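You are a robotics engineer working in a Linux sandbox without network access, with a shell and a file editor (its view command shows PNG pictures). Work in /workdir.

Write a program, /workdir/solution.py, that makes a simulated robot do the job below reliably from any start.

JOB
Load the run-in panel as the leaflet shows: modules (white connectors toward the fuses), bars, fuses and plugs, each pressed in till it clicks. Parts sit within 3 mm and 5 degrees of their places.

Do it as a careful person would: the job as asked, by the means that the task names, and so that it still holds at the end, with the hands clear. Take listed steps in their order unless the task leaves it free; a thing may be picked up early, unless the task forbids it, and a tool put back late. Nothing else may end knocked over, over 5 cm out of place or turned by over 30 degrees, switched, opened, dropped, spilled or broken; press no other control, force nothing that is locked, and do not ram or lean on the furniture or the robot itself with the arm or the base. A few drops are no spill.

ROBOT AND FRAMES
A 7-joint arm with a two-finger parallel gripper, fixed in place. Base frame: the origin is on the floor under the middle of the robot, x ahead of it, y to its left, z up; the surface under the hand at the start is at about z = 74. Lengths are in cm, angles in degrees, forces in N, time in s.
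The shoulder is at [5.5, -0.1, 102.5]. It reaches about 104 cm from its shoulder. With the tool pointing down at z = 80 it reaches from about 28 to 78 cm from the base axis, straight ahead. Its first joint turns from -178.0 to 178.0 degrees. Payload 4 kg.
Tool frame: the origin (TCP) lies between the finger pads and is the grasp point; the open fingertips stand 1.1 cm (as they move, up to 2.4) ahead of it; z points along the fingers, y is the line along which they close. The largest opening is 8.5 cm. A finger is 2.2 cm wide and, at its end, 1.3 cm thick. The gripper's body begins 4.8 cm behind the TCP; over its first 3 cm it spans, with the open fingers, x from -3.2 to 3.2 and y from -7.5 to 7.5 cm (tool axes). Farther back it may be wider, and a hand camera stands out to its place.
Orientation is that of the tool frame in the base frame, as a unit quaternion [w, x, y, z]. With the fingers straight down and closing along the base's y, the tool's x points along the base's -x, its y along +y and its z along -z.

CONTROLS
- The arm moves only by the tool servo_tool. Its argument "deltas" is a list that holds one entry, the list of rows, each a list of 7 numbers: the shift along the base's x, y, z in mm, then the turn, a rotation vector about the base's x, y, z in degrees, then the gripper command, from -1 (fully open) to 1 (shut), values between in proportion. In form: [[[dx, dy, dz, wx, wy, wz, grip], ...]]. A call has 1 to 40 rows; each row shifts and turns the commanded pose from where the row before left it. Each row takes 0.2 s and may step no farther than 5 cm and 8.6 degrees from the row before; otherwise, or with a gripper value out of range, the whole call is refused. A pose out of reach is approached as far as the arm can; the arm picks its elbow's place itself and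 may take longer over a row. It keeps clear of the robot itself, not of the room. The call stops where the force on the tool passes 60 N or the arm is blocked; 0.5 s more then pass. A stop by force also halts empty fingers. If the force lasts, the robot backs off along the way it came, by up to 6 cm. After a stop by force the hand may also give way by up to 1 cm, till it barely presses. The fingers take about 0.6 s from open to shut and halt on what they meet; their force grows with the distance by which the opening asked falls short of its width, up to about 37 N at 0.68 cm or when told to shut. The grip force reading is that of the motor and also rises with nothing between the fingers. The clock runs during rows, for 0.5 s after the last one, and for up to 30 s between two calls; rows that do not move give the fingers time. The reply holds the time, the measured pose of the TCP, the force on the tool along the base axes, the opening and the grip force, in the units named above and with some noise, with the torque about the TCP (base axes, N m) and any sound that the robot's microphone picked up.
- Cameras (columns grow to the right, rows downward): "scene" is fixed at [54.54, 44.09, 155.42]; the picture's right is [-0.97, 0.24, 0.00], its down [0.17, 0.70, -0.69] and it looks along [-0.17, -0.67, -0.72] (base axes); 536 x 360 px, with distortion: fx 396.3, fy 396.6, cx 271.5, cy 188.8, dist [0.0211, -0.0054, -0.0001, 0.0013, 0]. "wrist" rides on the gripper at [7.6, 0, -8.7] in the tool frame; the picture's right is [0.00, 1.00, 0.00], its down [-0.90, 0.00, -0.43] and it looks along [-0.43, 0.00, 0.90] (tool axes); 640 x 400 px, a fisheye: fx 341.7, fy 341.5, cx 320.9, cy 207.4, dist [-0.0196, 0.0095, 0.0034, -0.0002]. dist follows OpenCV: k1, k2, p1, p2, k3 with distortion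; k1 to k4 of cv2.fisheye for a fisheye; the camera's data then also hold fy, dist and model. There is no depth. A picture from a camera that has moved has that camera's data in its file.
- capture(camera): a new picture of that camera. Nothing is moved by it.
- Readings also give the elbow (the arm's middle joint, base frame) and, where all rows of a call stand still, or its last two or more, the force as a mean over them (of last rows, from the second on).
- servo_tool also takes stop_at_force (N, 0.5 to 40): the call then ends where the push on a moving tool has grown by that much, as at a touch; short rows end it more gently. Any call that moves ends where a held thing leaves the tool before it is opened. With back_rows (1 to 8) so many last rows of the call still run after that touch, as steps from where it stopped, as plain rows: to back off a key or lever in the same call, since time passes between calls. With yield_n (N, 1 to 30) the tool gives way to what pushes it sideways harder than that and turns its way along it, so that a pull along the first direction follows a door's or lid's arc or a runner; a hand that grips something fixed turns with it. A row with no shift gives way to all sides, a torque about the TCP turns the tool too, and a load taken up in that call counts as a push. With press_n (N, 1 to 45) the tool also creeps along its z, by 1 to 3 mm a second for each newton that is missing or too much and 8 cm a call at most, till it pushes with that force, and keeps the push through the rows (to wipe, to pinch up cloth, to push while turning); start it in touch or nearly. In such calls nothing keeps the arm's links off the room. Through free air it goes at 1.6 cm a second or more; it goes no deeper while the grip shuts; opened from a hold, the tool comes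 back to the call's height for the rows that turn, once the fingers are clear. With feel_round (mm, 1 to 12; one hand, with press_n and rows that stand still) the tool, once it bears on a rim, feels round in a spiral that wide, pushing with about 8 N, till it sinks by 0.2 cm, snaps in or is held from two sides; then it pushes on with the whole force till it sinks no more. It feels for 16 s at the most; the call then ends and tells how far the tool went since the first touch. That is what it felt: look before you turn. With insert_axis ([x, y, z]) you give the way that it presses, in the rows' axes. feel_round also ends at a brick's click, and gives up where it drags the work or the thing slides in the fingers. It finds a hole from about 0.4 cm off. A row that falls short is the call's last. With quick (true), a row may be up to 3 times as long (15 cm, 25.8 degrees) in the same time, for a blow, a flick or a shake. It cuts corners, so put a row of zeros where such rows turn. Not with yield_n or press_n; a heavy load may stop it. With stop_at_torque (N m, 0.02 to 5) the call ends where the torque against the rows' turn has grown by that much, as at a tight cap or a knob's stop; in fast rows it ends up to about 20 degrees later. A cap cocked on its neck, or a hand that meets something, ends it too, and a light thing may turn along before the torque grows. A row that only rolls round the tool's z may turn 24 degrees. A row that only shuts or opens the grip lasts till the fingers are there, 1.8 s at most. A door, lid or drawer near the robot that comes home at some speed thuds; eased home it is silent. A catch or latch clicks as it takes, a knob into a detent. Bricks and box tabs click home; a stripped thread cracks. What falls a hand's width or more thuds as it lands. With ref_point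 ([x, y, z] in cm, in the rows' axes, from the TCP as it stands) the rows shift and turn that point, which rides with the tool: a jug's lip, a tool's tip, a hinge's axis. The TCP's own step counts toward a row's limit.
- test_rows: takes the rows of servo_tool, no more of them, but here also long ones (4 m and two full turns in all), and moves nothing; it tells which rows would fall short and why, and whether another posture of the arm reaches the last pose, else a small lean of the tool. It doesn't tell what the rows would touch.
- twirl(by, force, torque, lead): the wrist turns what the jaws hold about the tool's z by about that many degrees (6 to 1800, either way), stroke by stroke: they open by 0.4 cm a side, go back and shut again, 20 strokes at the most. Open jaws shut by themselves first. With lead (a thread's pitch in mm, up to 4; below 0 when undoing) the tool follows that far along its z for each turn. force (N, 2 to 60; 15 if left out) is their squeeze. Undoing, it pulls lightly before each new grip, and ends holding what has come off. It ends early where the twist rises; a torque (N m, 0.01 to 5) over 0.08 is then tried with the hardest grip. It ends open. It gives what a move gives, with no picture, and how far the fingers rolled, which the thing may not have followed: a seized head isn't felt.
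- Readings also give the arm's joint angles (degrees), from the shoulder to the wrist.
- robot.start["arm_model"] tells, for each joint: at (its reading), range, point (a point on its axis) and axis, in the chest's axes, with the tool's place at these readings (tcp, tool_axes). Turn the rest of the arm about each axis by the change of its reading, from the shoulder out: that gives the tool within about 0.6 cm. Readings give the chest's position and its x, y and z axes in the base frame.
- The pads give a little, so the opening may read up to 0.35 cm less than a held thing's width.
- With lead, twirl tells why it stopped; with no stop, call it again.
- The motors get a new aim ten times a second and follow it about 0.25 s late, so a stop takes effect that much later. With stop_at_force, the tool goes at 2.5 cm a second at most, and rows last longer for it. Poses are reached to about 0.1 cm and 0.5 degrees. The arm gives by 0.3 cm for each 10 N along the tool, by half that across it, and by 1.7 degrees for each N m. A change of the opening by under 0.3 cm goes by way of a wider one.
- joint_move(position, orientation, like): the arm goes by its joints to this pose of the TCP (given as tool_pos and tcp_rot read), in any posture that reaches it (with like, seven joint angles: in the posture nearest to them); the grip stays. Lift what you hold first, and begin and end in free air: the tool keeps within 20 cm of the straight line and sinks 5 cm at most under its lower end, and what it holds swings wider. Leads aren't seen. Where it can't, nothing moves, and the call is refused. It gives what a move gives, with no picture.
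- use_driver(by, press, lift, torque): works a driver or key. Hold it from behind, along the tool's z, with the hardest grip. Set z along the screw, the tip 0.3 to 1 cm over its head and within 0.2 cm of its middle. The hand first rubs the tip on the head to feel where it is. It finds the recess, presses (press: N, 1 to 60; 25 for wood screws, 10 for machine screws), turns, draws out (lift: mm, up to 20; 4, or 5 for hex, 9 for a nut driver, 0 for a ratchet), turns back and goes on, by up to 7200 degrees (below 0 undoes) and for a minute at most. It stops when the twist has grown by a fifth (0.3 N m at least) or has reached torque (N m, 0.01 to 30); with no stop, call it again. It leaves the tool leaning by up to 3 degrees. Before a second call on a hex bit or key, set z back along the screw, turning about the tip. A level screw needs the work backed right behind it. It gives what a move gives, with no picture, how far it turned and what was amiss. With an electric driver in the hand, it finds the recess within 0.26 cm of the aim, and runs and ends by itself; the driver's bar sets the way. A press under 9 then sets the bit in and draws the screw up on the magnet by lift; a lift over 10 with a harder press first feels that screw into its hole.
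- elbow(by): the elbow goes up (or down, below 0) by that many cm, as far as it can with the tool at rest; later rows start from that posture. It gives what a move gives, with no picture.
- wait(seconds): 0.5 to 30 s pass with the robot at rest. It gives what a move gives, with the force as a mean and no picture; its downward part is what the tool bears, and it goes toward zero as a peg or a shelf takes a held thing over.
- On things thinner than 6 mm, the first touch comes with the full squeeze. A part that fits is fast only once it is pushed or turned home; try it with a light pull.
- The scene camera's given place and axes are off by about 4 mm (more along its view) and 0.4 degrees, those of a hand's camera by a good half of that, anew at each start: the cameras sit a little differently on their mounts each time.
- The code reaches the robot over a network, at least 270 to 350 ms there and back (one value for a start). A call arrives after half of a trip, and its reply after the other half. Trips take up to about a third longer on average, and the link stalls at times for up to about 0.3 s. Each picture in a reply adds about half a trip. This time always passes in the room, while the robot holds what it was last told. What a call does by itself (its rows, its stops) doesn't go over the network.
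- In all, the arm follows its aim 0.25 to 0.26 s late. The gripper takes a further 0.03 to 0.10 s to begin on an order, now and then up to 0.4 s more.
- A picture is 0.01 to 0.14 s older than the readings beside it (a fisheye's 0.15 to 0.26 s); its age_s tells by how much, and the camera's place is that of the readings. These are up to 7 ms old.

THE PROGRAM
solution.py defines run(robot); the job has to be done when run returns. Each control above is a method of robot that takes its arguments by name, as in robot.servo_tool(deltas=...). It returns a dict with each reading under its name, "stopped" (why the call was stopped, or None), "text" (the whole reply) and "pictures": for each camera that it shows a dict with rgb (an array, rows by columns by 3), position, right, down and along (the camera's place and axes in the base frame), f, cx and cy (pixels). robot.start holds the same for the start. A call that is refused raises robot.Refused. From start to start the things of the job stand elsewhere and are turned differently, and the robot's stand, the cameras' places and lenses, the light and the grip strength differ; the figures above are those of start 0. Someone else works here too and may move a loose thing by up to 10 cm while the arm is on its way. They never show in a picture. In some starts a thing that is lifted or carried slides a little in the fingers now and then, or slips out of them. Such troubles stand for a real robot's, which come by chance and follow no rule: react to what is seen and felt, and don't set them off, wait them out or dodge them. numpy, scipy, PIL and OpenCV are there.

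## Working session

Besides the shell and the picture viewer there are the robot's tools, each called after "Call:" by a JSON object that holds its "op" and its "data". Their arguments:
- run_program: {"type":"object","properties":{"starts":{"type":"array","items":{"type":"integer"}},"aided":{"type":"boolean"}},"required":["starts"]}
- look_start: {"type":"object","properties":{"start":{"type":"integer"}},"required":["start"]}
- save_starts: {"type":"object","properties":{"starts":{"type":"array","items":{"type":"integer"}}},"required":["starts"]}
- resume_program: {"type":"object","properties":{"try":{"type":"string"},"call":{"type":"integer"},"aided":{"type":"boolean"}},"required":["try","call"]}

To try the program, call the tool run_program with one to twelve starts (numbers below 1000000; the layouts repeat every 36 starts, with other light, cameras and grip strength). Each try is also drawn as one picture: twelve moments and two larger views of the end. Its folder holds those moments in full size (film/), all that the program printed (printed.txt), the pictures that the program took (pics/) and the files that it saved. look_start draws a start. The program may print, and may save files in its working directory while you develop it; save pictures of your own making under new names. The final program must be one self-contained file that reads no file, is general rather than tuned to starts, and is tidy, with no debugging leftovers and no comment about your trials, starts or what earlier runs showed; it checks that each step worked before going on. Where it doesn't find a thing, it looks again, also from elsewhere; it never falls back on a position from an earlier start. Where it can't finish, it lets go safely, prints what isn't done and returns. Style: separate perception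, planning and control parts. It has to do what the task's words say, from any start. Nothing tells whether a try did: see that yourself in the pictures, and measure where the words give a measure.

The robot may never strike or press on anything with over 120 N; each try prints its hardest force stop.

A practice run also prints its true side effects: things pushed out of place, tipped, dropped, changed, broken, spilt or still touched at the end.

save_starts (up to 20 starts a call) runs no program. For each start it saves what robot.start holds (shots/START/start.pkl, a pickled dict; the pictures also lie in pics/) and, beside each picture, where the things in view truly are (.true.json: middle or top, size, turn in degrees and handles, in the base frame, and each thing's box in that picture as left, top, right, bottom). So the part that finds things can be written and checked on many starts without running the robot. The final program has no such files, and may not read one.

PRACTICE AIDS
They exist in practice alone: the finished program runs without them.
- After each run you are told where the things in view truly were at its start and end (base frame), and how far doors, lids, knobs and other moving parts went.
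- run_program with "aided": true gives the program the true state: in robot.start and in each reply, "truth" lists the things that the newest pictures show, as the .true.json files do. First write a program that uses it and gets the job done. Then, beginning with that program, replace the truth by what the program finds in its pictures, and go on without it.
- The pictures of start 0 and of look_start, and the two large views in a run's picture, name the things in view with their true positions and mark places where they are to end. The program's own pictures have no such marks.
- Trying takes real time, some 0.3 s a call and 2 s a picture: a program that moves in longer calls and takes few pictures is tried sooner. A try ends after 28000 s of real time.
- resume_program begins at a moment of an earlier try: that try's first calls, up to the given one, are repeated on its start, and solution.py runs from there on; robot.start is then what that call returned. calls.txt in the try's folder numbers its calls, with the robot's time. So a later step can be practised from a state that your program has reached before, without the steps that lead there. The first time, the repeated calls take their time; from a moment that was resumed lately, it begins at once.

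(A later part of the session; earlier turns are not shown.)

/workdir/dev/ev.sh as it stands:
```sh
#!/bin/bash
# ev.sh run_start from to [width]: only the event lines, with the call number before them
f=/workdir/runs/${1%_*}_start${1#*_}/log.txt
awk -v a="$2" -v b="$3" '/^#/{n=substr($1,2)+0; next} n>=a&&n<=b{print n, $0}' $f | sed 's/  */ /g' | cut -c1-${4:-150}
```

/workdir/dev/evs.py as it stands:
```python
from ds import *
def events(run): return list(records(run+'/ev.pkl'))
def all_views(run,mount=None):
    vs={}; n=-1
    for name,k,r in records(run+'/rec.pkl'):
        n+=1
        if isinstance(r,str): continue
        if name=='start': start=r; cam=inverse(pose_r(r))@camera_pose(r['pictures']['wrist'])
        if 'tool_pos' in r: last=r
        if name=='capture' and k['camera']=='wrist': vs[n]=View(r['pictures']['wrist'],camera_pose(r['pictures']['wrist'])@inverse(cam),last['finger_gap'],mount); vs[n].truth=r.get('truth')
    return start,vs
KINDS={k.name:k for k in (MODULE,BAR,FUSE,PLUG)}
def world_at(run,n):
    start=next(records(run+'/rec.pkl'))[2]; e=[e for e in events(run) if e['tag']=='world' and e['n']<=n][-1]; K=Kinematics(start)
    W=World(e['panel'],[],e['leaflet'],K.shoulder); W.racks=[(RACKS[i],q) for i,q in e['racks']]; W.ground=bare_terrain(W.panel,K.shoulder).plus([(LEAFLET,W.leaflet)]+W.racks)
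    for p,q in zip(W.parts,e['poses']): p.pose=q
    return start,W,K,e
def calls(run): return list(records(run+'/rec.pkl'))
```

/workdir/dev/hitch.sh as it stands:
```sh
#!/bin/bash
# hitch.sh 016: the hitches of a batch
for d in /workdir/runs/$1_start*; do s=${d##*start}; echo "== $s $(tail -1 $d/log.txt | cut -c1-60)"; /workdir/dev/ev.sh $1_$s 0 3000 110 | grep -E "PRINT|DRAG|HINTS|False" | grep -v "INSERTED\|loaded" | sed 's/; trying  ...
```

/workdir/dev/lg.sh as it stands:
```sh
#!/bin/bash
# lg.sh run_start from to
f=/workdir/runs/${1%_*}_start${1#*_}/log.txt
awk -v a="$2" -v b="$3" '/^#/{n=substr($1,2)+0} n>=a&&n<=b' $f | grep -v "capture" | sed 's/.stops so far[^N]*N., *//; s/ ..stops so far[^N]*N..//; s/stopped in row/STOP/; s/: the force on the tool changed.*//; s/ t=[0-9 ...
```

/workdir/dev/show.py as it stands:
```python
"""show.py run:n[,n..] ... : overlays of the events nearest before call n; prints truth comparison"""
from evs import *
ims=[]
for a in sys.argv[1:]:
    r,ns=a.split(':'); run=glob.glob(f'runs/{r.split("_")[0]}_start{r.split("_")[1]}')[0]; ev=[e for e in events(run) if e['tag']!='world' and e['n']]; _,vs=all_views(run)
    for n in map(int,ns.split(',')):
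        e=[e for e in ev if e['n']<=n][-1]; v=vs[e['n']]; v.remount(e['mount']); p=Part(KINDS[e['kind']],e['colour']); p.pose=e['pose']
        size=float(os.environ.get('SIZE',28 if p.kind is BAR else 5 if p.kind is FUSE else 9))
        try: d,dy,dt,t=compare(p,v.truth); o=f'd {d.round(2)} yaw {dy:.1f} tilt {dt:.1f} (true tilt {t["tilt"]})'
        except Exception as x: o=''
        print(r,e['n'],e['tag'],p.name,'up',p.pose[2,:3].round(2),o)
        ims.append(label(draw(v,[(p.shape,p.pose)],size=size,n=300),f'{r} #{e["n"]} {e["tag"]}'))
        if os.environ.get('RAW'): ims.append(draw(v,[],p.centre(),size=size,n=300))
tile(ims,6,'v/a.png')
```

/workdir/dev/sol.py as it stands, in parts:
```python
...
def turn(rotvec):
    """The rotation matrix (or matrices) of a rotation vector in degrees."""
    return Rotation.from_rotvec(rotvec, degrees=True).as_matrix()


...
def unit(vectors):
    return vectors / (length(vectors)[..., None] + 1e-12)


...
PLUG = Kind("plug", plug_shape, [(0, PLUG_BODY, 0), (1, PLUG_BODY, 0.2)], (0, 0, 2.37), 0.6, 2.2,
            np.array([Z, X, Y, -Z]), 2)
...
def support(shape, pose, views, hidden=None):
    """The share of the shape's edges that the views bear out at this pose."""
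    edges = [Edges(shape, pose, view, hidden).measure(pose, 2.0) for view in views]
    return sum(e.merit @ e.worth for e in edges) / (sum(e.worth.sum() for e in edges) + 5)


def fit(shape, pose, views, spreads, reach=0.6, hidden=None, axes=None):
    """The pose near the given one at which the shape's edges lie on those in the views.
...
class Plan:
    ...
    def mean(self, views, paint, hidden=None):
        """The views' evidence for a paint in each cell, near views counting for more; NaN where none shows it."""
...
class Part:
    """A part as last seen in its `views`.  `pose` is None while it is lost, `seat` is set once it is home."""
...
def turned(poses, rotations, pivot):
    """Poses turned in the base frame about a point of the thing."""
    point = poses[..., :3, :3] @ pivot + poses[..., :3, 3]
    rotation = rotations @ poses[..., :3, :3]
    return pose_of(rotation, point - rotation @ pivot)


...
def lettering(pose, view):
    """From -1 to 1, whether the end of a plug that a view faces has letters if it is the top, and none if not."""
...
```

Call:
{"op": "run_program", "data": {"starts": [58,59,60,40,42,61,62,67,68], "aided": true}}

```text
start 58: the program ran to its end; ended at 1558 s after 606 calls; force stops 0; side effects: none; picture: runs/017_start58/film.png
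truly, at the start (base frame, cm): plug-in module middle [57.8, -43.5, 74.8], turned 174.0 degrees; plug-in module middle [37.0, -17.0, 74.8], turned 56.0 degrees; plug-in module middle [55.8, -26.6, 75.3], turned 53.0 degrees; plug-in module middle [76.4, -34.5, 74.8], turned 34.0 degrees; plug-in module middle [43.2, -11.8, 74.8], turned -79.0 degrees; plug-in module middle [51.4, -49.1, 74.8], turned 62.0 degrees; plug-in module middle [53.4, -2.1, 74.8], turned -47.0 degrees; plug-in module middle [84.2, -25.7, 74.8], turned 32.0 degrees; plug-in module middle [66.3, -4.5, 75.7], turned 64.0 degrees; hold-down bar middle [14.2, -42.8, 75.7], turned -150.0 degrees; hold-down bar middle [10.7, -69.0, 76.0], turned 54.0 degrees; hold-down bar middle [24.5, -83.2, 75.0], turned -144.0 degrees; fuse middle [23.6, -48.7, 74.3], turned 77.0 degrees; fuse middle [48.6, -46.2, 74.3], turned 101.0 degrees; fuse middle [19.1, -77.7, 74.5], turned -31.0 degrees; supply link middle [26.6, -52.1, 75.5], turned 41.0 degrees
truly, at the end (base frame, cm): plug-in module middle [42.3, -34.1, 76.5], turned -135.0 degrees; plug-in module middle [37.9, -38.5, 76.5], turned -135.0 degrees; plug-in module middle [51.3, -34.4, 76.5], turned -135.0 degrees; plug-in module middle [42.0, -25.0, 76.5], turned -135.0 degrees; plug-in module middle [46.9, -38.8, 76.5], turned -135.0 degrees; plug-in module middle [33.2, -33.8, 76.5], turned -135.0 degrees; plug-in module middle [42.6, -43.1, 76.5], turned -135.0 degrees; plug-in module middle [37.6, -29.4, 76.5], turned -135.0 degrees; plug-in module middle [46.7, -29.7, 76.5], turned -135.0 degrees; hold-down bar middle [46.9, -38.8, 78.4], turned 45.0 degrees; hold-down bar middle [42.3, -34.1, 78.4], turned -135.0 degrees; hold-down bar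 middle [37.6, -29.4, 78.4], turned 45.0 degrees; fuse middle [37.0, -48.8, 76.5], turned 45.0 degrees; fuse middle [32.3, -44.1, 76.5], turned -135.0 degrees; fuse middle [27.7, -39.4, 76.5], turned 45.0 degrees; supply link middle [32.1, -49.4, 77.0], turned 45.0 degrees
white plug: it didn't click; trying again
The panel is loaded.

start 59: the program ran to its end; ended at 1112 s after 492 calls; force stops 0; side effects: none; picture: runs/017_start59/film.png
truly, at the start (base frame, cm): plug-in module middle [29.6, 37.6, 74.8], turned -5.0 degrees; plug-in module middle [24.2, 16.7, 74.8], turned -67.0 degrees; plug-in module middle [23.2, 2.4, 74.8], turned 178.0 degrees; plug-in module middle [40.5, 44.1, 74.8], turned 67.0 degrees; plug-in module middle [57.6, 28.6, 74.8], turned -134.0 degrees; plug-in module middle [43.7, 15.9, 75.1], turned -159.0 degrees; plug-in module middle [57.9, 15.8, 74.8], turned 99.0 degrees; plug-in module middle [23.6, 26.5, 74.8], turned -57.0 degrees; plug-in module middle [51.6, 42.9, 74.8], turned -20.0 degrees; hold-down bar middle [27.5, -42.6, 75.0], turned -66.0 degrees; hold-down bar middle [36.6, -32.5, 76.2], turned -89.0 degrees; hold-down bar middle [41.4, -36.3, 76.2], turned -86.0 degrees; fuse middle [22.3, -25.1, 74.3], turned 101.0 degrees; fuse middle [55.5, -9.6, 74.3], turned 78.0 degrees; fuse middle [46.1, -53.2, 74.3], turned 1.0 degrees; supply link middle [54.5, 0.1, 75.5], turned -97.0 degrees
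truly, at the end (base frame, cm): plug-in module middle [45.6, 7.0, 76.5], turned -90.0 degrees; plug-in module middle [39.0, -5.4, 76.5], turned -90.0 degrees; plug-in module middle [39.0, 0.8, 76.5], turned -90.0 degrees; plug-in module middle [45.6, 0.8, 76.5], turned -90.0 degrees; plug-in module middle [32.4, 7.0, 76.5], turned -90.0 degrees; plug-in module middle [32.4, -5.4, 76.5], turned -90.0 degrees; plug-in module middle [45.6, -5.4, 76.5], turned -90.0 degrees; plug-in module middle [39.0, 7.0, 76.5], turned -90.0 degrees; plug-in module middle [32.4, 0.8, 76.5], turned -90.0 degrees; hold-down bar middle [32.4, 0.8, 78.4], turned 90.0 degrees; hold-down bar middle [45.6, 0.8, 78.4], turned -90.0 degrees; hold-down bar middle [39.0, 0.8, 78.4], turned 90.0 degrees; fuse middle [45.6, -13.3, 76.5], turned 90.0 degrees; fuse middle [39.0, -13.3, 76.5], turned 90.0 degrees; fuse middle [32.4, -13.3, 76.5], turned 90.0 degrees; supply link middle [42.6, -17.3, 77.1], turned -90.0 degrees
The panel is loaded.

start 60: the program ran to its end; ended at 1274 s after 547 calls; force stops 0; side effects: none; picture: runs/017_start60/film.png
truly, at the start (base frame, cm): plug-in module middle [74.7, -11.2, 75.3], turned -10.0 degrees; plug-in module middle [50.1, -7.6, 74.8], turned -50.0 degrees; plug-in module middle [41.4, -12.4, 74.8], turned -49.0 degrees; plug-in module middle [75.5, -29.5, 74.8], turned -39.0 degrees; plug-in module middle [81.9, -21.3, 74.8], turned -38.0 degrees; plug-in module middle [55.3, -19.4, 75.6], turned -169.0 degrees; plug-in module middle [57.2, -35.7, 75.5], turned -6.0 degrees; plug-in module middle [57.4, -48.9, 74.8], turned -106.0 degrees; plug-in module middle [32.8, -25.2, 75.2], turned -157.0 degrees; hold-down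 bar middle [10.2, -57.0, 76.2], turned -140.0 degrees; hold-down bar middle [29.9, -73.3, 75.0], turned -146.0 degrees; hold-down bar middle [22.6, -64.0, 74.7], turned -132.0 degrees; fuse middle [10.3, -64.5, 74.7], turned 133.0 degrees; fuse middle [17.9, -33.9, 74.3], turned 6.0 degrees; fuse middle [2.6, -70.0, 74.3], turned -159.0 degrees; supply link middle [7.7, -51.2, 75.5], turned -144.0 degrees
truly, at the end (base frame, cm): plug-in module middle [51.3, -34.4, 76.5], turned -135.0 degrees; plug-in module middle [37.9, -38.5, 76.5], turned -135.0 degrees; plug-in module middle [42.3, -34.1, 76.5], turned -135.0 degrees; plug-in module middle [33.2, -33.8, 76.5], turned -135.0 degrees; plug-in module middle [42.0, -25.0, 76.5], turned -135.0 degrees; plug-in module middle [46.9, -38.8, 76.5], turned -135.0 degrees; plug-in module middle [46.7, -29.7, 76.5], turned -135.0 degrees; plug-in module middle [42.6, -43.1, 76.5], turned -135.0 degrees; plug-in module middle [37.6, -29.4, 76.5], turned -135.0 degrees; hold-down bar middle [46.9, -38.8, 78.4], turned -135.0 degrees; hold-down bar middle [37.6, -29.4, 78.4], turned 45.0 degrees; hold-down bar middle [42.3, -34.1, 78.4], turned 45.0 degrees; fuse middle [37.0, -48.7, 76.5], turned 45.0 degrees; fuse middle [32.3, -44.1, 76.5], turned 45.0 degrees; fuse middle [27.6, -39.4, 76.5], turned 45.0 degrees; supply link middle [32.1, -49.5, 77.0], turned 45.0 degrees
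The panel is loaded.

start 40: the program ran to its end; ended at 1237 s after 532 calls; force stops 0; side effects: none; picture: runs/017_start40/film.png
truly, at the start (base frame, cm): plug-in module middle [80.0, -8.0, 74.8], turned 6.0 degrees; plug-in module middle [67.0, -37.2, 74.8], turned 118.0 degrees; plug-in module middle [83.4, -33.7, 74.8], turned 31.0 degrees; plug-in module middle [56.0, -1.5, 74.8], turned -147.0 degrees; plug-in module middle [40.8, -13.1, 74.8], turned 130.0 degrees; plug-in module middle [34.1, -19.4, 74.8], turned -72.0 degrees; plug-in module middle [55.2, -25.2, 75.0], turned 145.0 degrees; plug-in module middle [69.2, 6.0, 74.8], turned 9.0 degrees; plug-in module middle [48.6, -4.3, 74.8], turned -136.0 degrees; hold-down bar middle [4.5, -55.2, 74.7], turned 49.0 degrees; hold-down bar middle [13.5, -58.7, 76.2], turned -137.0 degrees; hold-down bar middle [16.3, -74.0, 76.4], turned -9.0 degrees; fuse middle [37.3, -59.8, 74.3], turned -16.0 degrees; fuse middle [3.1, -51.9, 74.3], turned 72.0 degrees; fuse middle [26.4, -68.6, 74.5], turned 135.0 degrees; supply link middle [33.8, -68.0, 75.5], turned 153.0 degrees
truly, at the end (base frame, cm): plug-in module middle [37.9, -38.5, 76.5], turned -135.0 degrees; plug-in module middle [51.3, -34.4, 76.5], turned -134.0 degrees; plug-in module middle [42.3, -34.1, 76.5], turned -134.0 degrees; plug-in module middle [46.9, -38.8, 76.5], turned -135.0 degrees; plug-in module middle [33.2, -33.8, 76.5], turned -135.0 degrees; plug-in module middle [42.0, -25.0, 76.5], turned -135.0 degrees; plug-in module middle [37.6, -29.4, 76.5], turned -135.0 degrees; plug-in module middle [46.7, -29.7, 76.5], turned -135.0 degrees; plug-in module middle [42.6, -43.1, 76.5], turned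 -135.0 degrees; hold-down bar middle [37.6, -29.4, 78.4], turned 45.0 degrees; hold-down bar middle [46.9, -38.8, 78.4], turned -135.0 degrees; hold-down bar middle [42.3, -34.1, 78.4], turned 45.0 degrees; fuse middle [37.0, -48.7, 76.5], turned 45.0 degrees; fuse middle [32.3, -44.1, 76.5], turned 45.0 degrees; fuse middle [27.7, -39.4, 76.5], turned 45.0 degrees; supply link middle [32.1, -49.4, 77.0], turned -135.0 degrees
The panel is loaded.

start 42: the program ran to its end; ended at 1213 s after 541 calls; force stops 0; side effects: none; picture: runs/017_start42/film.png
truly, at the start (base frame, cm): plug-in module middle [49.7, -34.3, 74.8], turned -128.0 degrees; plug-in module middle [48.5, 4.0, 74.8], turned 93.0 degrees; plug-in module middle [45.7, -16.0, 75.2], turned -23.0 degrees; plug-in module middle [40.5, -3.6, 74.8], turned -137.0 degrees; plug-in module middle [41.0, -37.9, 75.5], turned -15.0 degrees; plug-in module middle [54.7, -28.1, 74.8], turned 106.0 degrees; plug-in module middle [67.3, -18.6, 74.8], turned -76.0 degrees; plug-in module middle [29.2, -15.2, 75.2], turned 52.0 degrees; plug-in module middle [74.3, 0.5, 74.8], turned -139.0 degrees; hold-down bar middle [1.4, -57.9, 76.1], turned 37.0 degrees; hold-down bar middle [-6.2, -49.5, 75.0], turned -152.0 degrees; hold-down bar middle [9.8, -29.1, 75.0], turned -130.0 degrees; fuse middle [20.4, -47.1, 74.3], turned 31.0 degrees; fuse middle [19.2, -67.3, 74.3], turned 94.0 degrees; fuse middle [33.5, -48.5, 74.3], turned 11.0 degrees; supply link middle [27.4, -69.4, 75.5], turned -119.0 degrees
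truly, at the end (base frame, cm): plug-in module middle [30.8, -31.4, 76.5], turned -135.0 degrees; plug-in module middle [44.3, -27.3, 76.5], turned -135.0 degrees; plug-in module middle [35.2, -27.0, 76.5], turned -135.0 degrees; plug-in module middle [39.9, -31.7, 76.5], turned -135.0 degrees; plug-in module middle [34.9, -18.0, 76.5], turned -135.0 degrees; plug-in module middle [26.2, -26.7, 76.5], turned -135.0 degrees; plug-in module middle [35.5, -36.1, 76.5], turned -135.0 degrees; plug-in module middle [30.5, -22.4, 76.5], turned -135.0 degrees; plug-in module middle [39.6, -22.6, 76.5], turned -135.0 degrees; hold-down bar middle [39.9, -31.7, 78.4], turned -135.0 degrees; hold-down bar middle [35.2, -27.0, 78.4], turned -135.0 degrees; hold-down bar middle [30.5, -22.4, 78.4], turned -135.0 degrees; fuse middle [29.9, -41.7, 76.5], turned 45.0 degrees; fuse middle [25.2, -37.0, 76.5], turned 45.0 degrees; fuse middle [20.6, -32.3, 76.5], turned 45.0 degrees; supply link middle [25.0, -42.4, 77.0], turned 46.0 degrees
red module: it slipped out of the fingers; trying again
The panel is loaded.

start 61: the program ran to its end; ended at 1290 s after 557 calls; force stops 0; side effects: none; picture: runs/017_start61/film.png
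truly, at the start (base frame, cm): plug-in module middle [46.1, 5.7, 74.8], turned 175.0 degrees; plug-in module middle [67.8, -19.0, 74.8], turned 154.0 degrees; plug-in module middle [72.0, 1.4, 74.8], turned -179.0 degrees; plug-in module middle [42.4, -2.3, 74.8], turned 71.0 degrees; plug-in module middle [73.6, -25.0, 74.8], turned -57.0 degrees; plug-in module middle [58.2, -32.3, 74.8], turned -24.0 degrees; plug-in module middle [28.6, -10.7, 74.8], turned -169.0 degrees; plug-in module middle [51.0, -13.7, 75.1], turned -166.0 degrees; plug-in module middle [63.9, 14.1, 74.8], turned 160.0 degrees; hold-down bar middle [12.3, -42.6, 76.1], turned 47.0 degrees; hold-down bar middle [16.3, -23.6, 75.0], turned 62.0 degrees; hold-down bar middle [22.9, -72.9, 75.0], turned 53.0 degrees; fuse middle [2.8, -62.7, 74.3], turned 164.0 degrees; fuse middle [40.6, -40.8, 74.3], turned -39.0 degrees; fuse middle [53.8, -36.5, 74.3], turned 123.0 degrees; supply link middle [34.3, -58.0, 76.2], turned 101.0 degrees
truly, at the end (base frame, cm): plug-in module middle [38.7, -23.5, 76.5], turned -135.0 degrees; plug-in module middle [47.8, -23.8, 76.5], turned -135.0 degrees; plug-in module middle [34.4, -27.9, 76.5], turned -135.0 degrees; plug-in module middle [43.4, -28.2, 76.5], turned -135.0 degrees; plug-in module middle [38.5, -14.4, 76.5], turned -135.0 degrees; plug-in module middle [29.7, -23.2, 76.5], turned -135.0 degrees; plug-in module middle [43.1, -19.1, 76.5], turned -135.0 degrees; plug-in module middle [34.1, -18.8, 76.5], turned -135.0 degrees; plug-in module middle [39.0, -32.5, 76.5], turned -135.0 degrees; hold-down bar middle [43.4, -28.2, 78.4], turned -135.0 degrees; hold-down bar middle [38.7, -23.5, 78.4], turned -135.0 degrees; hold-down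 bar middle [34.1, -18.8, 78.4], turned 45.0 degrees; fuse middle [33.4, -38.1, 76.5], turned 45.0 degrees; fuse middle [28.8, -33.4, 76.5], turned 45.0 degrees; fuse middle [24.1, -28.8, 76.5], turned 45.0 degrees; supply link middle [28.4, -38.9, 77.0], turned -135.0 degrees
pink fuse: it isn't held as it should be; trying again
pink fuse: the fingers didn't close on it as they should; trying again
orange fuse: it slipped out of the fingers; trying again
yellow plug: it slipped out of the fingers; trying again
The panel is loaded.

start 62: the program ran to its end; ended at 1083 s after 498 calls; force stops 0; side effects: none; picture: runs/017_start62/film.png
truly, at the start (base frame, cm): plug-in module middle [65.4, -25.8, 74.8], turned -161.0 degrees; plug-in module middle [72.6, -19.4, 74.8], turned -80.0 degrees; plug-in module middle [62.5, 12.3, 74.8], turned -60.0 degrees; plug-in module middle [71.4, 7.9, 74.8], turned -139.0 degrees; plug-in module middle [55.9, 5.0, 74.8], turned -24.0 degrees; plug-in module middle [49.8, -14.1, 75.4], turned -19.0 degrees; plug-in module middle [84.9, -16.2, 74.8], turned 163.0 degrees; plug-in module middle [55.3, -37.5, 74.8], turned -142.0 degrees; plug-in module middle [49.4, -4.0, 74.8], turned -153.0 degrees; hold-down bar middle [9.3, -50.0, 76.2], turned -132.0 degrees; hold-down bar middle [9.0, -41.8, 75.0], turned 44.0 degrees; hold-down bar middle [6.8, -65.0, 75.9], turned 39.0 degrees; fuse middle [41.6, -63.4, 74.3], turned -138.0 degrees; fuse middle [47.2, -43.7, 74.3], turned 145.0 degrees; fuse middle [12.2, -32.3, 74.3], turned -80.0 degrees; supply link middle [11.5, -74.0, 75.5], turned 146.0 degrees
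truly, at the end (base frame, cm): plug-in module middle [42.3, -27.0, 76.5], turned -135.0 degrees; plug-in module middle [51.3, -27.3, 76.5], turned -135.0 degrees; plug-in module middle [37.9, -31.4, 76.5], turned -135.0 degrees; plug-in module middle [47.0, -31.7, 76.5], turned -135.0 degrees; plug-in module middle [42.0, -18.0, 76.5], turned -135.0 degrees; plug-in module middle [33.2, -26.7, 76.5], turned -136.0 degrees; plug-in module middle [37.6, -22.3, 76.5], turned -135.0 degrees; plug-in module middle [46.7, -22.6, 76.5], turned -135.0 degrees; plug-in module middle [42.6, -36.1, 76.5], turned -135.0 degrees; hold-down bar middle [42.3, -27.0, 78.4], turned 45.0 degrees; hold-down bar middle [47.0, -31.7, 78.4], turned 45.0 degrees; hold-down bar middle [37.6, -22.3, 78.4], turned 45.0 degrees; fuse middle [37.0, -41.7, 76.5], turned 45.0 degrees; fuse middle [32.4, -37.0, 76.5], turned 45.0 degrees; fuse middle [27.7, -32.3, 76.5], turned 45.0 degrees; supply link middle [32.1, -42.4, 77.0], turned -135.0 degrees
green module: it slipped out of the fingers; trying again
The panel is loaded.

start 67: the program ran to its end; ended at 1048 s after 456 calls; force stops 0; side effects: none; picture: runs/017_start67/film.png
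truly, at the start (base frame, cm): plug-in module middle [53.9, 6.9, 74.8], turned -92.0 degrees; plug-in module middle [75.3, -14.4, 74.8], turned 68.0 degrees; plug-in module middle [57.5, -31.4, 74.8], turned 78.0 degrees; plug-in module middle [81.6, 4.7, 75.0], turned 7.0 degrees; plug-in module middle [55.7, -1.7, 75.3], turned -178.0 degrees; plug-in module middle [71.2, -21.8, 74.8], turned -83.0 degrees; plug-in module middle [39.5, -12.0, 74.8], turned -132.0 degrees; plug-in module middle [78.0, -4.7, 75.2], turned 163.0 degrees; plug-in module middle [62.3, 14.9, 74.8], turned 24.0 degrees; hold-down bar middle [18.1, -29.1, 75.0], turned -120.0 degrees; hold-down bar middle [26.0, -51.8, 76.2], turned -116.0 degrees; hold-down bar middle [30.1, -67.9, 75.5], turned 60.0 degrees; fuse middle [22.5, -35.3, 74.3], turned -173.0 degrees; fuse middle [34.5, -38.7, 74.3], turned 76.0 degrees; fuse middle [14.4, -42.1, 74.3], turned -163.0 degrees; supply link middle [52.4, -38.7, 75.5], turned -69.0 degrees
truly, at the end (base frame, cm): plug-in module middle [58.4, -20.2, 76.5], turned -135.0 degrees; plug-in module middle [49.4, -19.9, 76.5], turned -135.0 degrees; plug-in module middle [45.0, -24.3, 76.5], turned -135.0 degrees; plug-in module middle [40.3, -19.7, 76.5], turned -135.0 degrees; plug-in module middle [54.0, -24.6, 76.5], turned -135.0 degrees; plug-in module middle [49.1, -10.9, 76.5], turned -135.0 degrees; plug-in module middle [44.7, -15.3, 76.5], turned -135.0 degrees; plug-in module middle [49.6, -29.0, 76.5], turned -135.0 degrees; plug-in module middle [53.7, -15.6, 76.5], turned -135.0 degrees; hold-down bar middle [49.4, -19.9, 78.4], turned -135.0 degrees; hold-down bar middle [54.0, -24.6, 78.4], turned -135.0 degrees; hold-down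 bar middle [44.7, -15.3, 78.4], turned 45.0 degrees; fuse middle [44.1, -34.6, 76.5], turned 45.0 degrees; fuse middle [39.4, -29.9, 76.5], turned 45.0 degrees; fuse middle [34.7, -25.2, 76.5], turned 45.0 degrees; supply link middle [39.1, -35.3, 77.0], turned 46.0 degrees
The panel is loaded.

start 68: the program ran to its end; ended at 1333 s after 587 calls; force stops 0; side effects: none; picture: runs/017_start68/film.png
truly, at the start (base frame, cm): plug-in module middle [77.0, 10.3, 74.8], turned -60.0 degrees; plug-in module middle [83.2, -4.3, 75.1], turned -60.0 degrees; plug-in module middle [60.0, -20.0, 75.9], turned 53.0 degrees; plug-in module middle [49.3, -9.7, 75.2], turned -148.0 degrees; plug-in module middle [60.2, -34.5, 75.3], turned -39.0 degrees; plug-in module middle [80.5, -24.4, 74.8], turned -12.0 degrees; plug-in module middle [67.4, 2.2, 75.2], turned -26.0 degrees; plug-in module middle [68.1, -30.7, 74.8], turned 69.0 degrees; plug-in module middle [41.1, -14.5, 74.8], turned -64.0 degrees; hold-down bar middle [17.5, -49.3, 76.2], turned -135.0 degrees; hold-down bar middle [28.3, -45.8, 76.3], turned -139.0 degrees; hold-down bar middle [25.1, -63.9, 75.6], turned -40.0 degrees; fuse middle [57.2, -42.3, 74.3], turned -132.0 degrees; fuse middle [20.5, -35.0, 74.3], turned 105.0 degrees; fuse middle [30.0, -75.3, 74.3], turned 111.0 degrees; supply link middle [16.7, -69.3, 75.5], turned -86.0 degrees
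truly, at the end (base frame, cm): plug-in module middle [58.4, -27.3, 76.5], turned -135.0 degrees; plug-in module middle [45.0, -31.4, 76.5], turned -135.0 degrees; plug-in module middle [49.4, -27.0, 76.5], turned -135.0 degrees; plug-in module middle [40.3, -26.7, 76.5], turned -135.0 degrees; plug-in module middle [54.0, -31.7, 76.5], turned -135.0 degrees; plug-in module middle [49.1, -18.0, 76.5], turned -135.0 degrees; plug-in module middle [44.7, -22.4, 76.5], turned -135.0 degrees; plug-in module middle [49.6, -36.1, 76.5], turned -135.0 degrees; plug-in module middle [53.7, -22.6, 76.5], turned -135.0 degrees; hold-down bar middle [54.0, -31.7, 78.4], turned 45.0 degrees; hold-down bar middle [49.4, -27.0, 78.4], turned -135.0 degrees; hold-down bar middle [44.7, -22.4, 78.4], turned -135.0 degrees; fuse middle [44.1, -41.7, 76.5], turned 45.0 degrees; fuse middle [39.3, -37.0, 76.5], turned 45.0 degrees; fuse middle [34.7, -32.3, 76.5], turned 45.0 degrees; supply link middle [39.1, -42.4, 77.0], turned 45.0 degrees
green module: it slipped out of the fingers; trying again
green module: it slipped out of the fingers; trying again
red module: it slipped out of the fingers; trying again
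pink fuse: the fingers didn't close on it as they should; trying again
The panel is loaded.
```

```bash
cd /workdir; dev/hitch.sh 017
```

```text
== 40 END cpu 185s mem 270MB real 1331s
111 CONFIRM green module False share 0.28 up [ 0.14 -0. 0.99] 0.4s
474 CONFIRM white plug False share 0.21 up [ 0. 0. -1.] 1.2s
== 42 END cpu 150s mem 277MB real 1287s
280 PRINT red module: it slipped out of the fingers
== 58 END cpu 348s mem 277MB real 1775s
530 PRINT white plug: it didn't click
== 59 END cpu 151s mem 277MB real 1232s
== 60 END cpu 184s mem 278MB real 1370s
88 CONFIRM green module False share 0.02 up [-0.1 -0.37 0.92] 0.6s
== 61 END cpu 219s mem 278MB real 1407s
326 PRINT pink fuse: it isn't held as it should be
350 PRINT pink fuse: the fingers didn't close on it as they should
423 PRINT orange fuse: it slipped out of the fingers
520 PRINT yellow plug: it slipped out of the fingers
== 62 END cpu 161s mem 276MB real 1224s
90 PRINT green module: it slipped out of the fingers
== 67 END cpu 171s mem 268MB real 1174s
== 68 END cpu 203s mem 276MB real 1447s
43 CONFIRM green module False share 0.28 up [-0.03 0.04 1. ] 0.7s
82 PRINT green module: it slipped out of the fingers
138 PRINT green module: it slipped out of the fingers
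289 PRINT red module: it slipped out of the fingers
413 PRINT pink fuse: the fingers didn't close on it as they should
```

```bash
cd /workdir && dev/lg.sh 017_58 505 530 170 | cut -c1-190; dev/ev.sh 017_58 530 575 150; dev/lg.sh 017_61 315 327 170;  RAW=1 SIZE=8 OMP_NUM_THREADS=1 python3 dev/show.py 017_58:516,525,540 017_61:316,326,345 017_68:408
```

```text
#505 servo [0.0, 0.0, 0.0] {'press_n': 15, 'feel_round': 4, 'insert_axis': [0, 0, -1]} p=[26.42, -45.21, 78.73] F=[-3.9, 2.2, 8.5] gap=3.2  [
#506 servo [0.0, 0.0, 15.0]  p=[26.6, -45.14, 79.87] F=[-0.1, -0.6, -0.3] gap=3.2  
#507 servo [-10.3, -5.3, 5.6] {'f': 6} p=[25.59, -45.72, 80.47] F=[0.0, 0.5, 0.5] gap=3.2  
  INHAND white plug share 0.61 d [-0.12 -0.01  0.11] rot [-0.1 -0.8  0. ]
#509 servo [-1.1, -0.8, -7.9] {'f': 6} p=[25.57, -45.8, 79.66] F=[0.5, -0.4, 0.7] gap=3.2  
#510 servo [0.0, 0.0, -13.8] {'f': 6} p=[25.64, -45.85, 78.74] F=[-0.2, 0.0, 0.8] gap=3.2  ['STOP 14
#511 servo [0.0, 0.0, -10.0] {'f': 18} p=[25.63, -45.9, 78.73] F=[0.3, -0.7, 1.0] gap=3.2  ['STOP 11
#512 servo [0.0, 0.0, 0.0] {'press_n': 15, 'feel_round': 4, 'insert_axis': [0, 0, -1]} p=[25.58, -45.92, 78.75] F=[-2.2, -0.4, 7.7] gap=3.2  [
  INSERTED white plug [-0.04 -0.21  0.1 ] [-0.1  0.1 -0.1] False 15
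#513 servo [0.0, 0.0, 2.7]  p=[25.61, -45.81, 78.76] F=[-0.7, -0.5, 3.3] gap=3.2  
#514 servo [0.0, 0.0, 1.0]  p=[25.62, -45.8, 78.76] F=[-0.1, -0.6, 2.5] gap=3.2  
#515 servo [0.0, 0.0, 0.7]  p=[25.63, -45.79, 78.76] F=[-0.4, -1.6, 2.8] gap=3.2  
#516 servo [0.0, 0.0, 0.8]  p=[25.77, -45.75, 78.76] F=[0.7, -0.5, -0.2] gap=3.2  
#517 servo [0.0, 0.0, 0.0]  p=[25.74, -45.76, 78.76] F=[-0.7, -0.1, -0.5] gap=3.69  [
#518 servo [0.0, 0.0, 15.0]  p=[25.76, -45.77, 80.36] F=[0.5, 0.0, -0.8] gap=3.69  
#519 servo [0.0, 0.0, 35.0]  p=[25.66, -45.9, 83.72] F=[-0.7, -0.1, 0.3] gap=3.69  
#520 servo [0.0, 0.0, 0.0]  p=[25.69, -45.94, 83.69] F=[-0.4, 0.3, -0.3] gap=8.5  [
  SITS white plug True [ 0.01 -0.19  0.02] [ 0.  -0.3 -0.1] share 0.44
#522 joint  p=[25.69, -45.98, 86.21] F=[-0.1, 0.4, 0.2] gap=8.5 [-86, 59, 1, 65, -34, 93, -38] 
#523 joint  p=[25.84, -44.25, 84.33] F=[-0.8, 0.0, -0.8] gap=8.5 [-80, 51, 0, 75, -22, 78, 21] 
#524 joint  p=[25.85, -43.84, 84.22] F=[0.2, 0.0, 0.1] gap=8.5 [-73, 43, -1, 84, -10, 65, 80] 
#525 joint  p=[26.97, -44.26, 85.92] F=[0.0, 0.3, 0.2] gap=8.5 [-66, 36, -2, 93, 2, 51, 138] 
#526 servo [0.0, 0.0, 0.0]  p=[26.98, -44.25, 85.92] F=[0.1, 0.2, 0.2] gap=0.01  [
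#527 servo [-0.0, 0.0, -39.0] {'f': 6} p=[26.94, -44.15, 81.97] F=[1.1, 0.4, -0.1] gap=0.01  
#528 servo [-0.0, 0.0, -21.0] {'f': 20} p=[27.0, -44.34, 81.49] F=[-0.4, 0.1, 1.2] gap=0.01  ['STOP 16
#529 servo [0.0, -0.0, 44.6]  p=[26.88, -44.49, 85.96] F=[0.6, -0.7, 0.5] gap=0.01  
#530 servo [0.0, 0.0, 0.0]  p=[26.83, -44.39, 85.94] F=[-0.2, -0.2, -0.3] gap=8.49  [
  PRINT white plug: it didn't click; trying again
530 PRINT white plug: it didn't click; trying again
537 SEARCH 3s [('white plug', [18.2, -3.3, 2.1])]
537 PLAN white plug at [18.2 -3.3 2.1] -> ASIDE [ 35.6 -16.1 -0. ] cost 6.6 w 3.1 spare 0.65 lean [52, 38] 7.7s
539 CONFIRM white plug True [-0.01 -0.02 0. ] [-0. -0. 0.7] share 0.77 up [-0. 0. -1.] 1.1s
539 PLAN white plug at [18.2 -3.2 2.1] -> ASIDE [ 35.6 -16.1 -0. ] cost 6.6 w 3.1 spare 0.65 lean [53, 38] 7.1s
551 INHAND white plug share 0.58 d [-0.04 0. 0. ] rot [-0. -2.9 0. ]
558 PLAN white plug at [ 35. -15.4 -0.3] -> seat [18.1 -3.6 0.7] cost 2.8 w 3.1 spare 0.65 lean [45, 45] 34.7s
563 CONFIRM white plug True [-0.24 -0.13 -0.03] [-0.6 -3. 1.6] share 0.81 up [ 1. -0.03 -0.05] 0.4s
563 PLAN white plug at [ 35. -15.5 -0.6] -> seat [18.1 -3.6 0.7] cost 3.8 w 3.1 spare 0.65 lean [48, 45] 28.7s
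  CONFIRM pink fuse True [-0.   -0.03 -0.02] [-1.8  0.   0. ] share 0.59 up [ 1. -0.  0.] 0.9s
  PLAN pink fuse at [-1.5 19.9 -1.2] -> ASIDE [-0.7 18.6 -0.6] cost 6.6 w 1.9 spare 0.65 lean [0, 0] 7.4s
#316 servo [0.0, 0.0, 0.0]  p=[53.6, -36.17, 81.64] F=[-0.5, -0.5, 0.3] gap=3.18  [
#317 servo [0.0, -0.3, -21.5] {'f': 6} p=[53.82, -36.14, 79.43] F=[0.6, -0.1, 0.8] gap=3.18  
#318 servo [-1.9, -0.6, 0.2] {'f': 6} p=[53.61, -36.2, 79.44] F=[0.6, -0.4, 0.2] gap=3.18  
#319 servo [-0.0, -0.0, -23.5] {'f': 5} p=[53.47, -36.22, 77.0] F=[0.0, 0.3, 0.2] gap=3.18  
#320 servo [-0.0, -0.0, -7.0] {'f': 2.5} p=[53.4, -36.23, 76.42] F=[0.5, -1.0, 0.1] gap=3.18  
#321 servo [0.0, 0.0, 0.0]  p=[53.41, -36.24, 76.45] F=[-0.2, 0.0, 0.0] gap=1.94  [
#322 servo [0.0, 0.0, 0.0]  p=[53.4, -36.24, 76.45] F=[-0.2, 0.3, 0.0] gap=1.94  [
#323 servo [-0.1, -0.1, 50.3]  p=[53.5, -36.35, 81.44] F=[0.8, -0.3, 0.7] gap=1.94  
#324 joint  p=[52.64, -35.53, 82.05] F=[0.6, 0.1, 0.7] gap=1.94 [-39, 50, -2, 73, 2, 58, 96] 
#325 servo [0.0, 0.0, -38.0] {'f': 6} p=[52.73, -35.51, 78.32] F=[0.0, 0.4, -0.2] gap=1.94  
  INHAND pink fuse share 0.09 d [ 0.05 -0.01  0.  ] rot [0.  0.4 0. ]
  PRINT pink fuse: it isn't held as it should be; trying again
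#327 servo [0.0, 0.0, 30.0]  p=[52.83, -35.65, 81.26] F=[-0.9, 0.0, 0.0] gap=1.94  
017_58 508 inhand white plug up [0.02 0.   1.  ] d [0.6  7.9  3.37] yaw 4.0 tilt 1.2 (true tilt 0)
017_58 521 sits white plug up [0. 0. 1.] d [0.37 7.84 1.49] yaw 4.0 tilt 0.0 (true tilt 0)
017_58 539 confirm white plug up [-0.  0. -1.] d [0.58 7.54 2.09] yaw 3.5 tilt 180.0 (true tilt 0)
017_61 315 confirm pink fuse up [ 1. -0.  0.] d [ 0.    0.03 -0.02] yaw 0.0 tilt -0.0 (true tilt 90)
017_61 326 inhand pink fuse up [1.   0.   0.01] d [ 0.08  0.14 -0.33] yaw 39.1 tilt 0.7 (true tilt 89)
017_61 344 confirm pink fuse up [ 1. -0. -0.] d [-0.02  0.02 -0.01] yaw 1.4 tilt 0.0 (true tilt 90)
017_68 407 confirm pink fuse up [ 1.  0. -0.] d [ 0.    0.09 -0.01] yaw 0.5 tilt 0.0 (true tilt 90)
```

View /workdir/v/a.png

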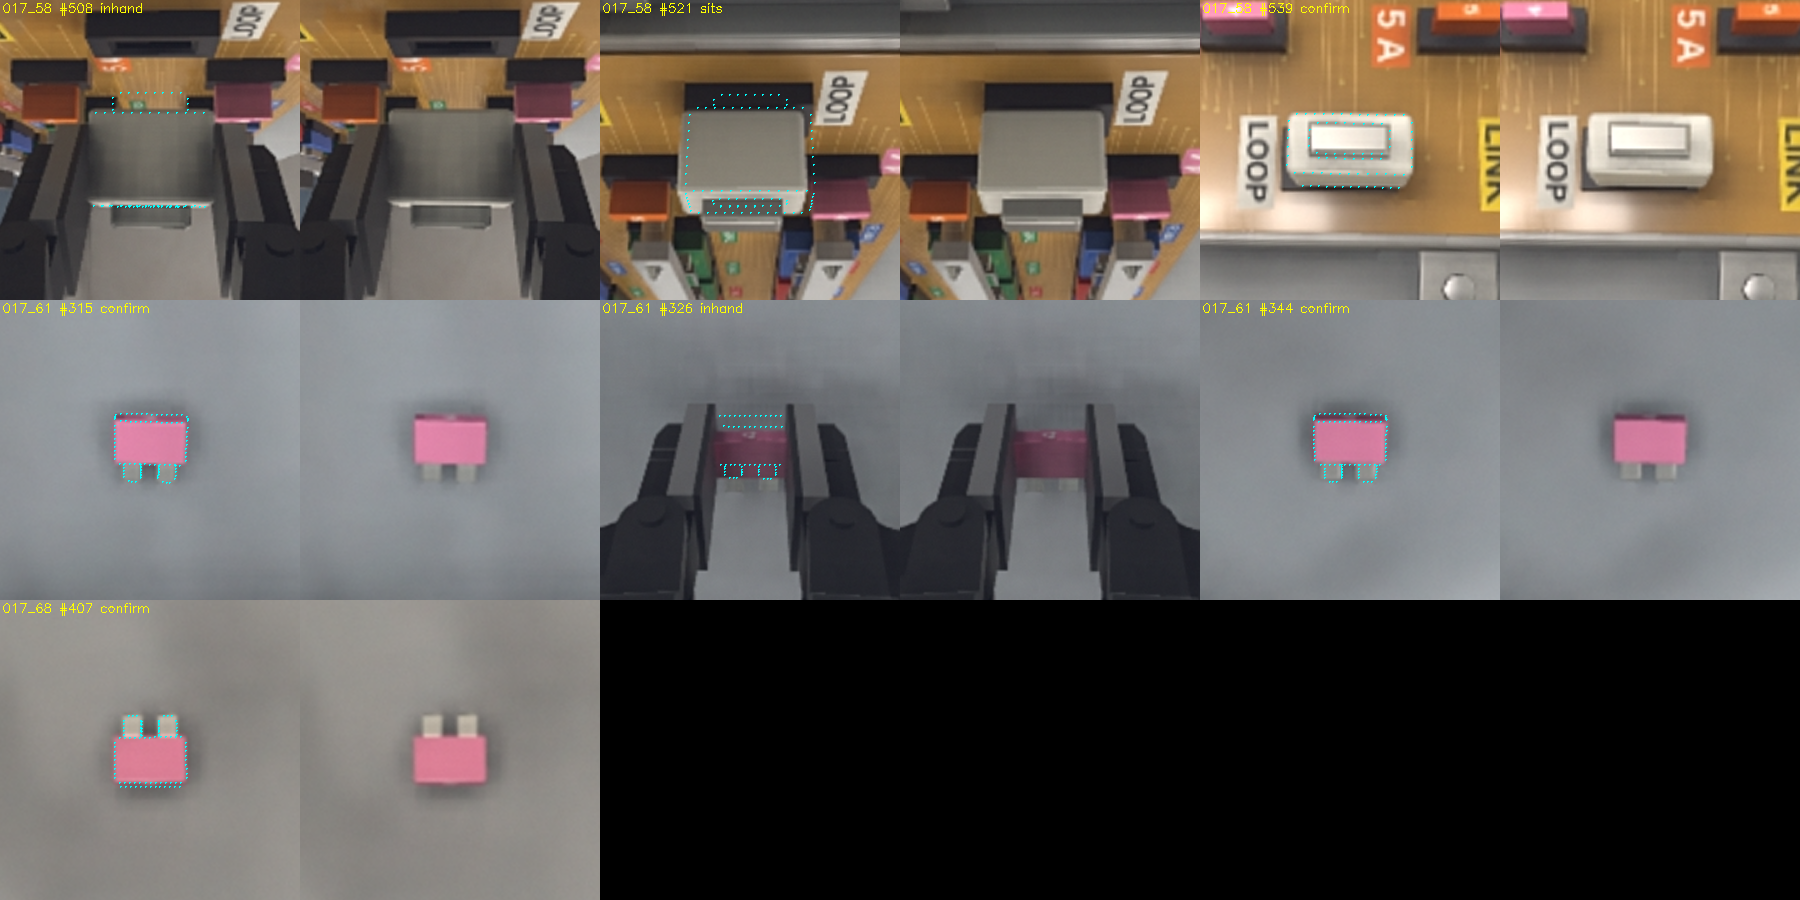

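```bash
cd /workdir && dev/ev.sh 017_58 440 505 150 | grep -i white; RAW=1 SIZE=8 OMP_NUM_THREADS=1 python3 dev/show.py 017_58:$(dev/ev.sh 017_58 440 500 150 | grep -E "(CONFIRM|INHAND) white" | cut -d' ' -f1 | paste -sd,) 017_40:474 | cut -c1-70
```

```text
455 PLAN white plug at [29.9 17.5 -0.4] -> ASIDE [ 37.4 -13.9 -0. ] cost 6.6 w 3.1 spare 0.28 lean [15, 30] 8.1s
458 CONFIRM white plug True [0.17 0.1 0.01] [0.6 0.9 1. ] share 0.56 up [ 0.97 -0.02 -0.24] 0.7s
458 PLAN white plug at [29.9 17.6 -0.2] -> ASIDE [ 37.4 -13.9 -0. ] cost 6.1 w 3.1 spare 0.28 lean [16, 30] 8.4s
471 INHAND white plug share 0.63 d [ 0.03 -0. 0. ] rot [-0. 2.5 0. ]
477 PLAN white plug at [ 37.9 -14.5 -0.6] -> seat [18.1 -3.6 0.7] cost 3.3 w 3.1 spare 0.65 lean [53, 38] 32.6s
482 CONFIRM white plug True [-0.06 0.05 2.45] [ -0.2 -180. -0.1] share 0.56 up [-1. -0. -0.] 0.5s
482 PLAN white plug at [ 38.4 -15. -0.6] -> seat [18.1 -3.6 0.7] cost 3.6 w 3.1 spare 0.65 lean [45, 45] 32.7s
489 CONFIRM white plug True [0. 0.01 0.04] [-0.5 0. 0. ] share 0.61 up [-1. 0. -0.] 0.8s
501 INHAND white plug share 0.46 d [-0.11 0. 0. ] rot [-0. 3.7 0. ]
017_58 458 confirm white plug up [ 0.97 -0.02 -0.24] d [  7.02 -15.52 
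017_58 471 inhand white plug up [ 1.    0.   -0.05] d [-21.41   1.54  
017_58 482 confirm white plug up [-1. -0. -0.] d [-22.02   1.57  -0.69
017_58 489 confirm white plug up [-1.  0. -0.] d [-21.99   1.59  -0.69
017_40 474 NOconfirm white plug up [ 0.  0. -1.] d [-0.23 -0.28  0.02]
```

View /workdir/v/a.png

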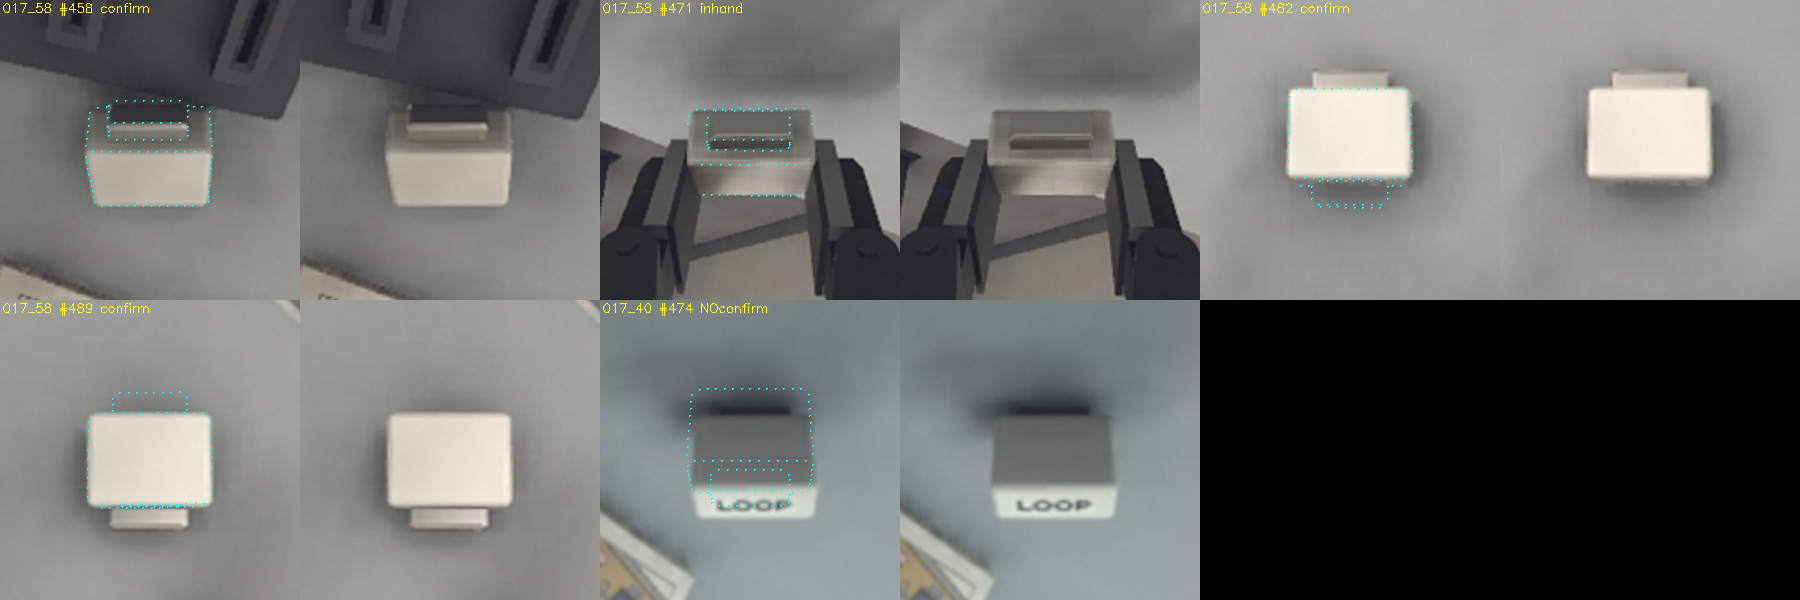

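```bash
cd /workdir && cat > dev/t55.py <<'E'
"""both flips of a plug in the views of all plug events: support and lettering"""
from evs import *
for r in sys.argv[1:]:
    run=glob.glob(f'runs/{r.split("_")[0]}_start{r.split("_")[1]}')[0]; ev=[e for e in events(run) if e['tag']!='world' and e['n']]; _,vs=all_views(run,ev[0]['mount'])
    for e in ev:
        if e['kind']!='plug' or e['tag'] not in('confirm','inhand'): continue
        p=Part(PLUG,e['colour']); v=vs[e['n']]; pose=e['pose']
        if not os.environ.get('ALL') and e['tag']=='confirm' and pose[2,2]>.9: continue
        fl=turned(pose,turn(180*pose[:3,1]),p.shape.boxes[0].mean(0)); fl=fit(p.shape,fl,[v],(.1,.1,.1,1,1,1),.2)
        f=pose[:3,2]@unit(v.eye-pose[:3,3])
        print(r,e['n'],e['tag'][:3],e['colour'][0],f'facing {f:.2f} sup {support(p.shape,pose,[v]):.2f}/{support(p.shape,fl,[v]):.2f} let {lettering(pose,v):.1f}/{lettering(fl,v):.1f}')
E
OMP_NUM_THREADS=1 python3 dev/t55.py 017_58 016_50 015_44 015_38 014_28 014_29 017_61 017_40 017_42 016_57
```

```text
017_58 458 con w facing -0.74 sup 0.56/0.45 let 0.6/-0.6
017_58 471 inh w facing -0.90 sup 0.55/0.42 let 0.6/-0.5
017_58 482 con w facing -0.13 sup 0.56/0.51 let 0.0/0.0
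017_58 489 con w facing 0.18 sup 0.61/0.77 let 0.0/0.0
017_58 501 inh w facing 0.17 sup 0.46/0.61 let 0.0/0.0
017_58 508 inh w facing 0.18 sup 0.61/0.62 let 0.0/0.0
017_58 539 con w facing -0.98 sup 0.77/0.49 let 0.6/-0.6
017_58 551 inh w facing -0.94 sup 0.47/0.35 let 0.7/-0.7
017_58 563 con w facing 0.13 sup 0.81/0.70 let 0.0/0.0
017_58 576 inh w facing 0.29 sup 0.48/0.47 let 0.0/0.0
017_58 597 inh y facing 0.76 sup 0.48/0.26 let 1.0/-1.0
016_50 454 con w facing 0.54 sup 0.37/0.40 let 1.0/-1.0
016_50 459 con w facing 0.05 sup 0.70/0.62 let 0.0/0.0
016_50 471 inh w facing 0.09 sup 0.53/0.36 let 0.0/0.0
016_50 487 con w facing 0.19 sup 0.59/0.61 let 0.0/0.0
016_50 500 inh w facing 0.28 sup 0.43/0.40 let 0.0/0.0
016_50 512 con y facing -0.37 sup 0.56/0.44 let 0.0/-0.1
016_50 524 inh y facing -0.57 sup 0.48/0.22 let 0.4/-0.4
016_50 534 con y facing 0.77 sup 0.62/0.47 let 1.0/-1.0
016_50 547 inh y facing 0.90 sup 0.43/0.30 let 1.0/-1.0
015_44 457 con w facing -0.47 sup 0.44/0.38 let -1.0/1.0
015_44 469 inh w facing -0.16 sup 0.45/0.57 let 0.0/0.0
015_44 482 con w facing -0.05 sup 0.68/0.50 let 0.0/0.0
015_44 487 con w facing 0.79 sup 0.57/0.57 let 1.0/-1.0
015_44 499 inh w facing 0.92 sup 0.50/0.42 let 1.0/-1.0
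015_44 527 inh y facing 0.82 sup 0.56/0.27 let 1.0/-1.0
015_38 418 inh w facing 0.83 sup 0.43/0.35 let 1.0/-1.0
015_38 440 inh y facing 0.83 sup 0.41/0.28 let 1.0/-1.0
014_28 412 con w facing 0.40 sup 0.56/0.51 let 1.0/0.0
014_28 422 inh w facing 0.49 sup 0.60/0.48 let 1.0/0.0
014_28 431 con w facing 0.78 sup 0.52/0.49 let 1.0/-1.0
014_28 444 inh w facing 0.91 sup 0.47/0.47 let 1.0/-1.0
014_28 466 inh y facing 0.84 sup 0.47/0.26 let 1.0/-1.0
014_29 447 con w facing -0.48 sup 0.55/0.33 let 0.7/-0.7
014_29 458 inh w facing -0.64 sup 0.26/0.29 let 0.3/-0.4
014_29 468 con w facing 0.28 sup 0.54/0.54 let 0.0/0.0
014_29 480 inh w facing 0.19 sup 0.71/0.48 let 0.0/0.0
014_29 506 inh y facing 0.89 sup 0.39/0.16 let 1.0/-1.0
017_61 494 inh w facing 0.85 sup 0.49/0.38 let 1.0/-1.0
017_61 532 con y facing 0.77 sup 0.56/0.49 let 1.0/-1.0
017_61 548 inh y facing 0.91 sup 0.46/0.27 let 1.0/-1.0
017_40 497 inh w facing 0.82 sup 0.60/0.41 let 1.0/-1.0
017_40 520 inh y facing 0.89 sup 0.55/0.30 let 1.0/-1.0
017_42 507 inh w facing 0.83 sup 0.48/0.38 let 1.0/-1.0
017_42 532 inh y facing 0.98 sup 0.49/0.21 let 1.0/-1.0
016_57 590 inh w facing 0.81 sup 0.52/0.33 let 1.0/-1.0
016_57 611 inh y facing 0.82 sup 0.50/0.27 let 1.0/-1.0
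016_57 617 inh y facing 0.82 sup 0.48/0.26 let 1.0/-1.0
```

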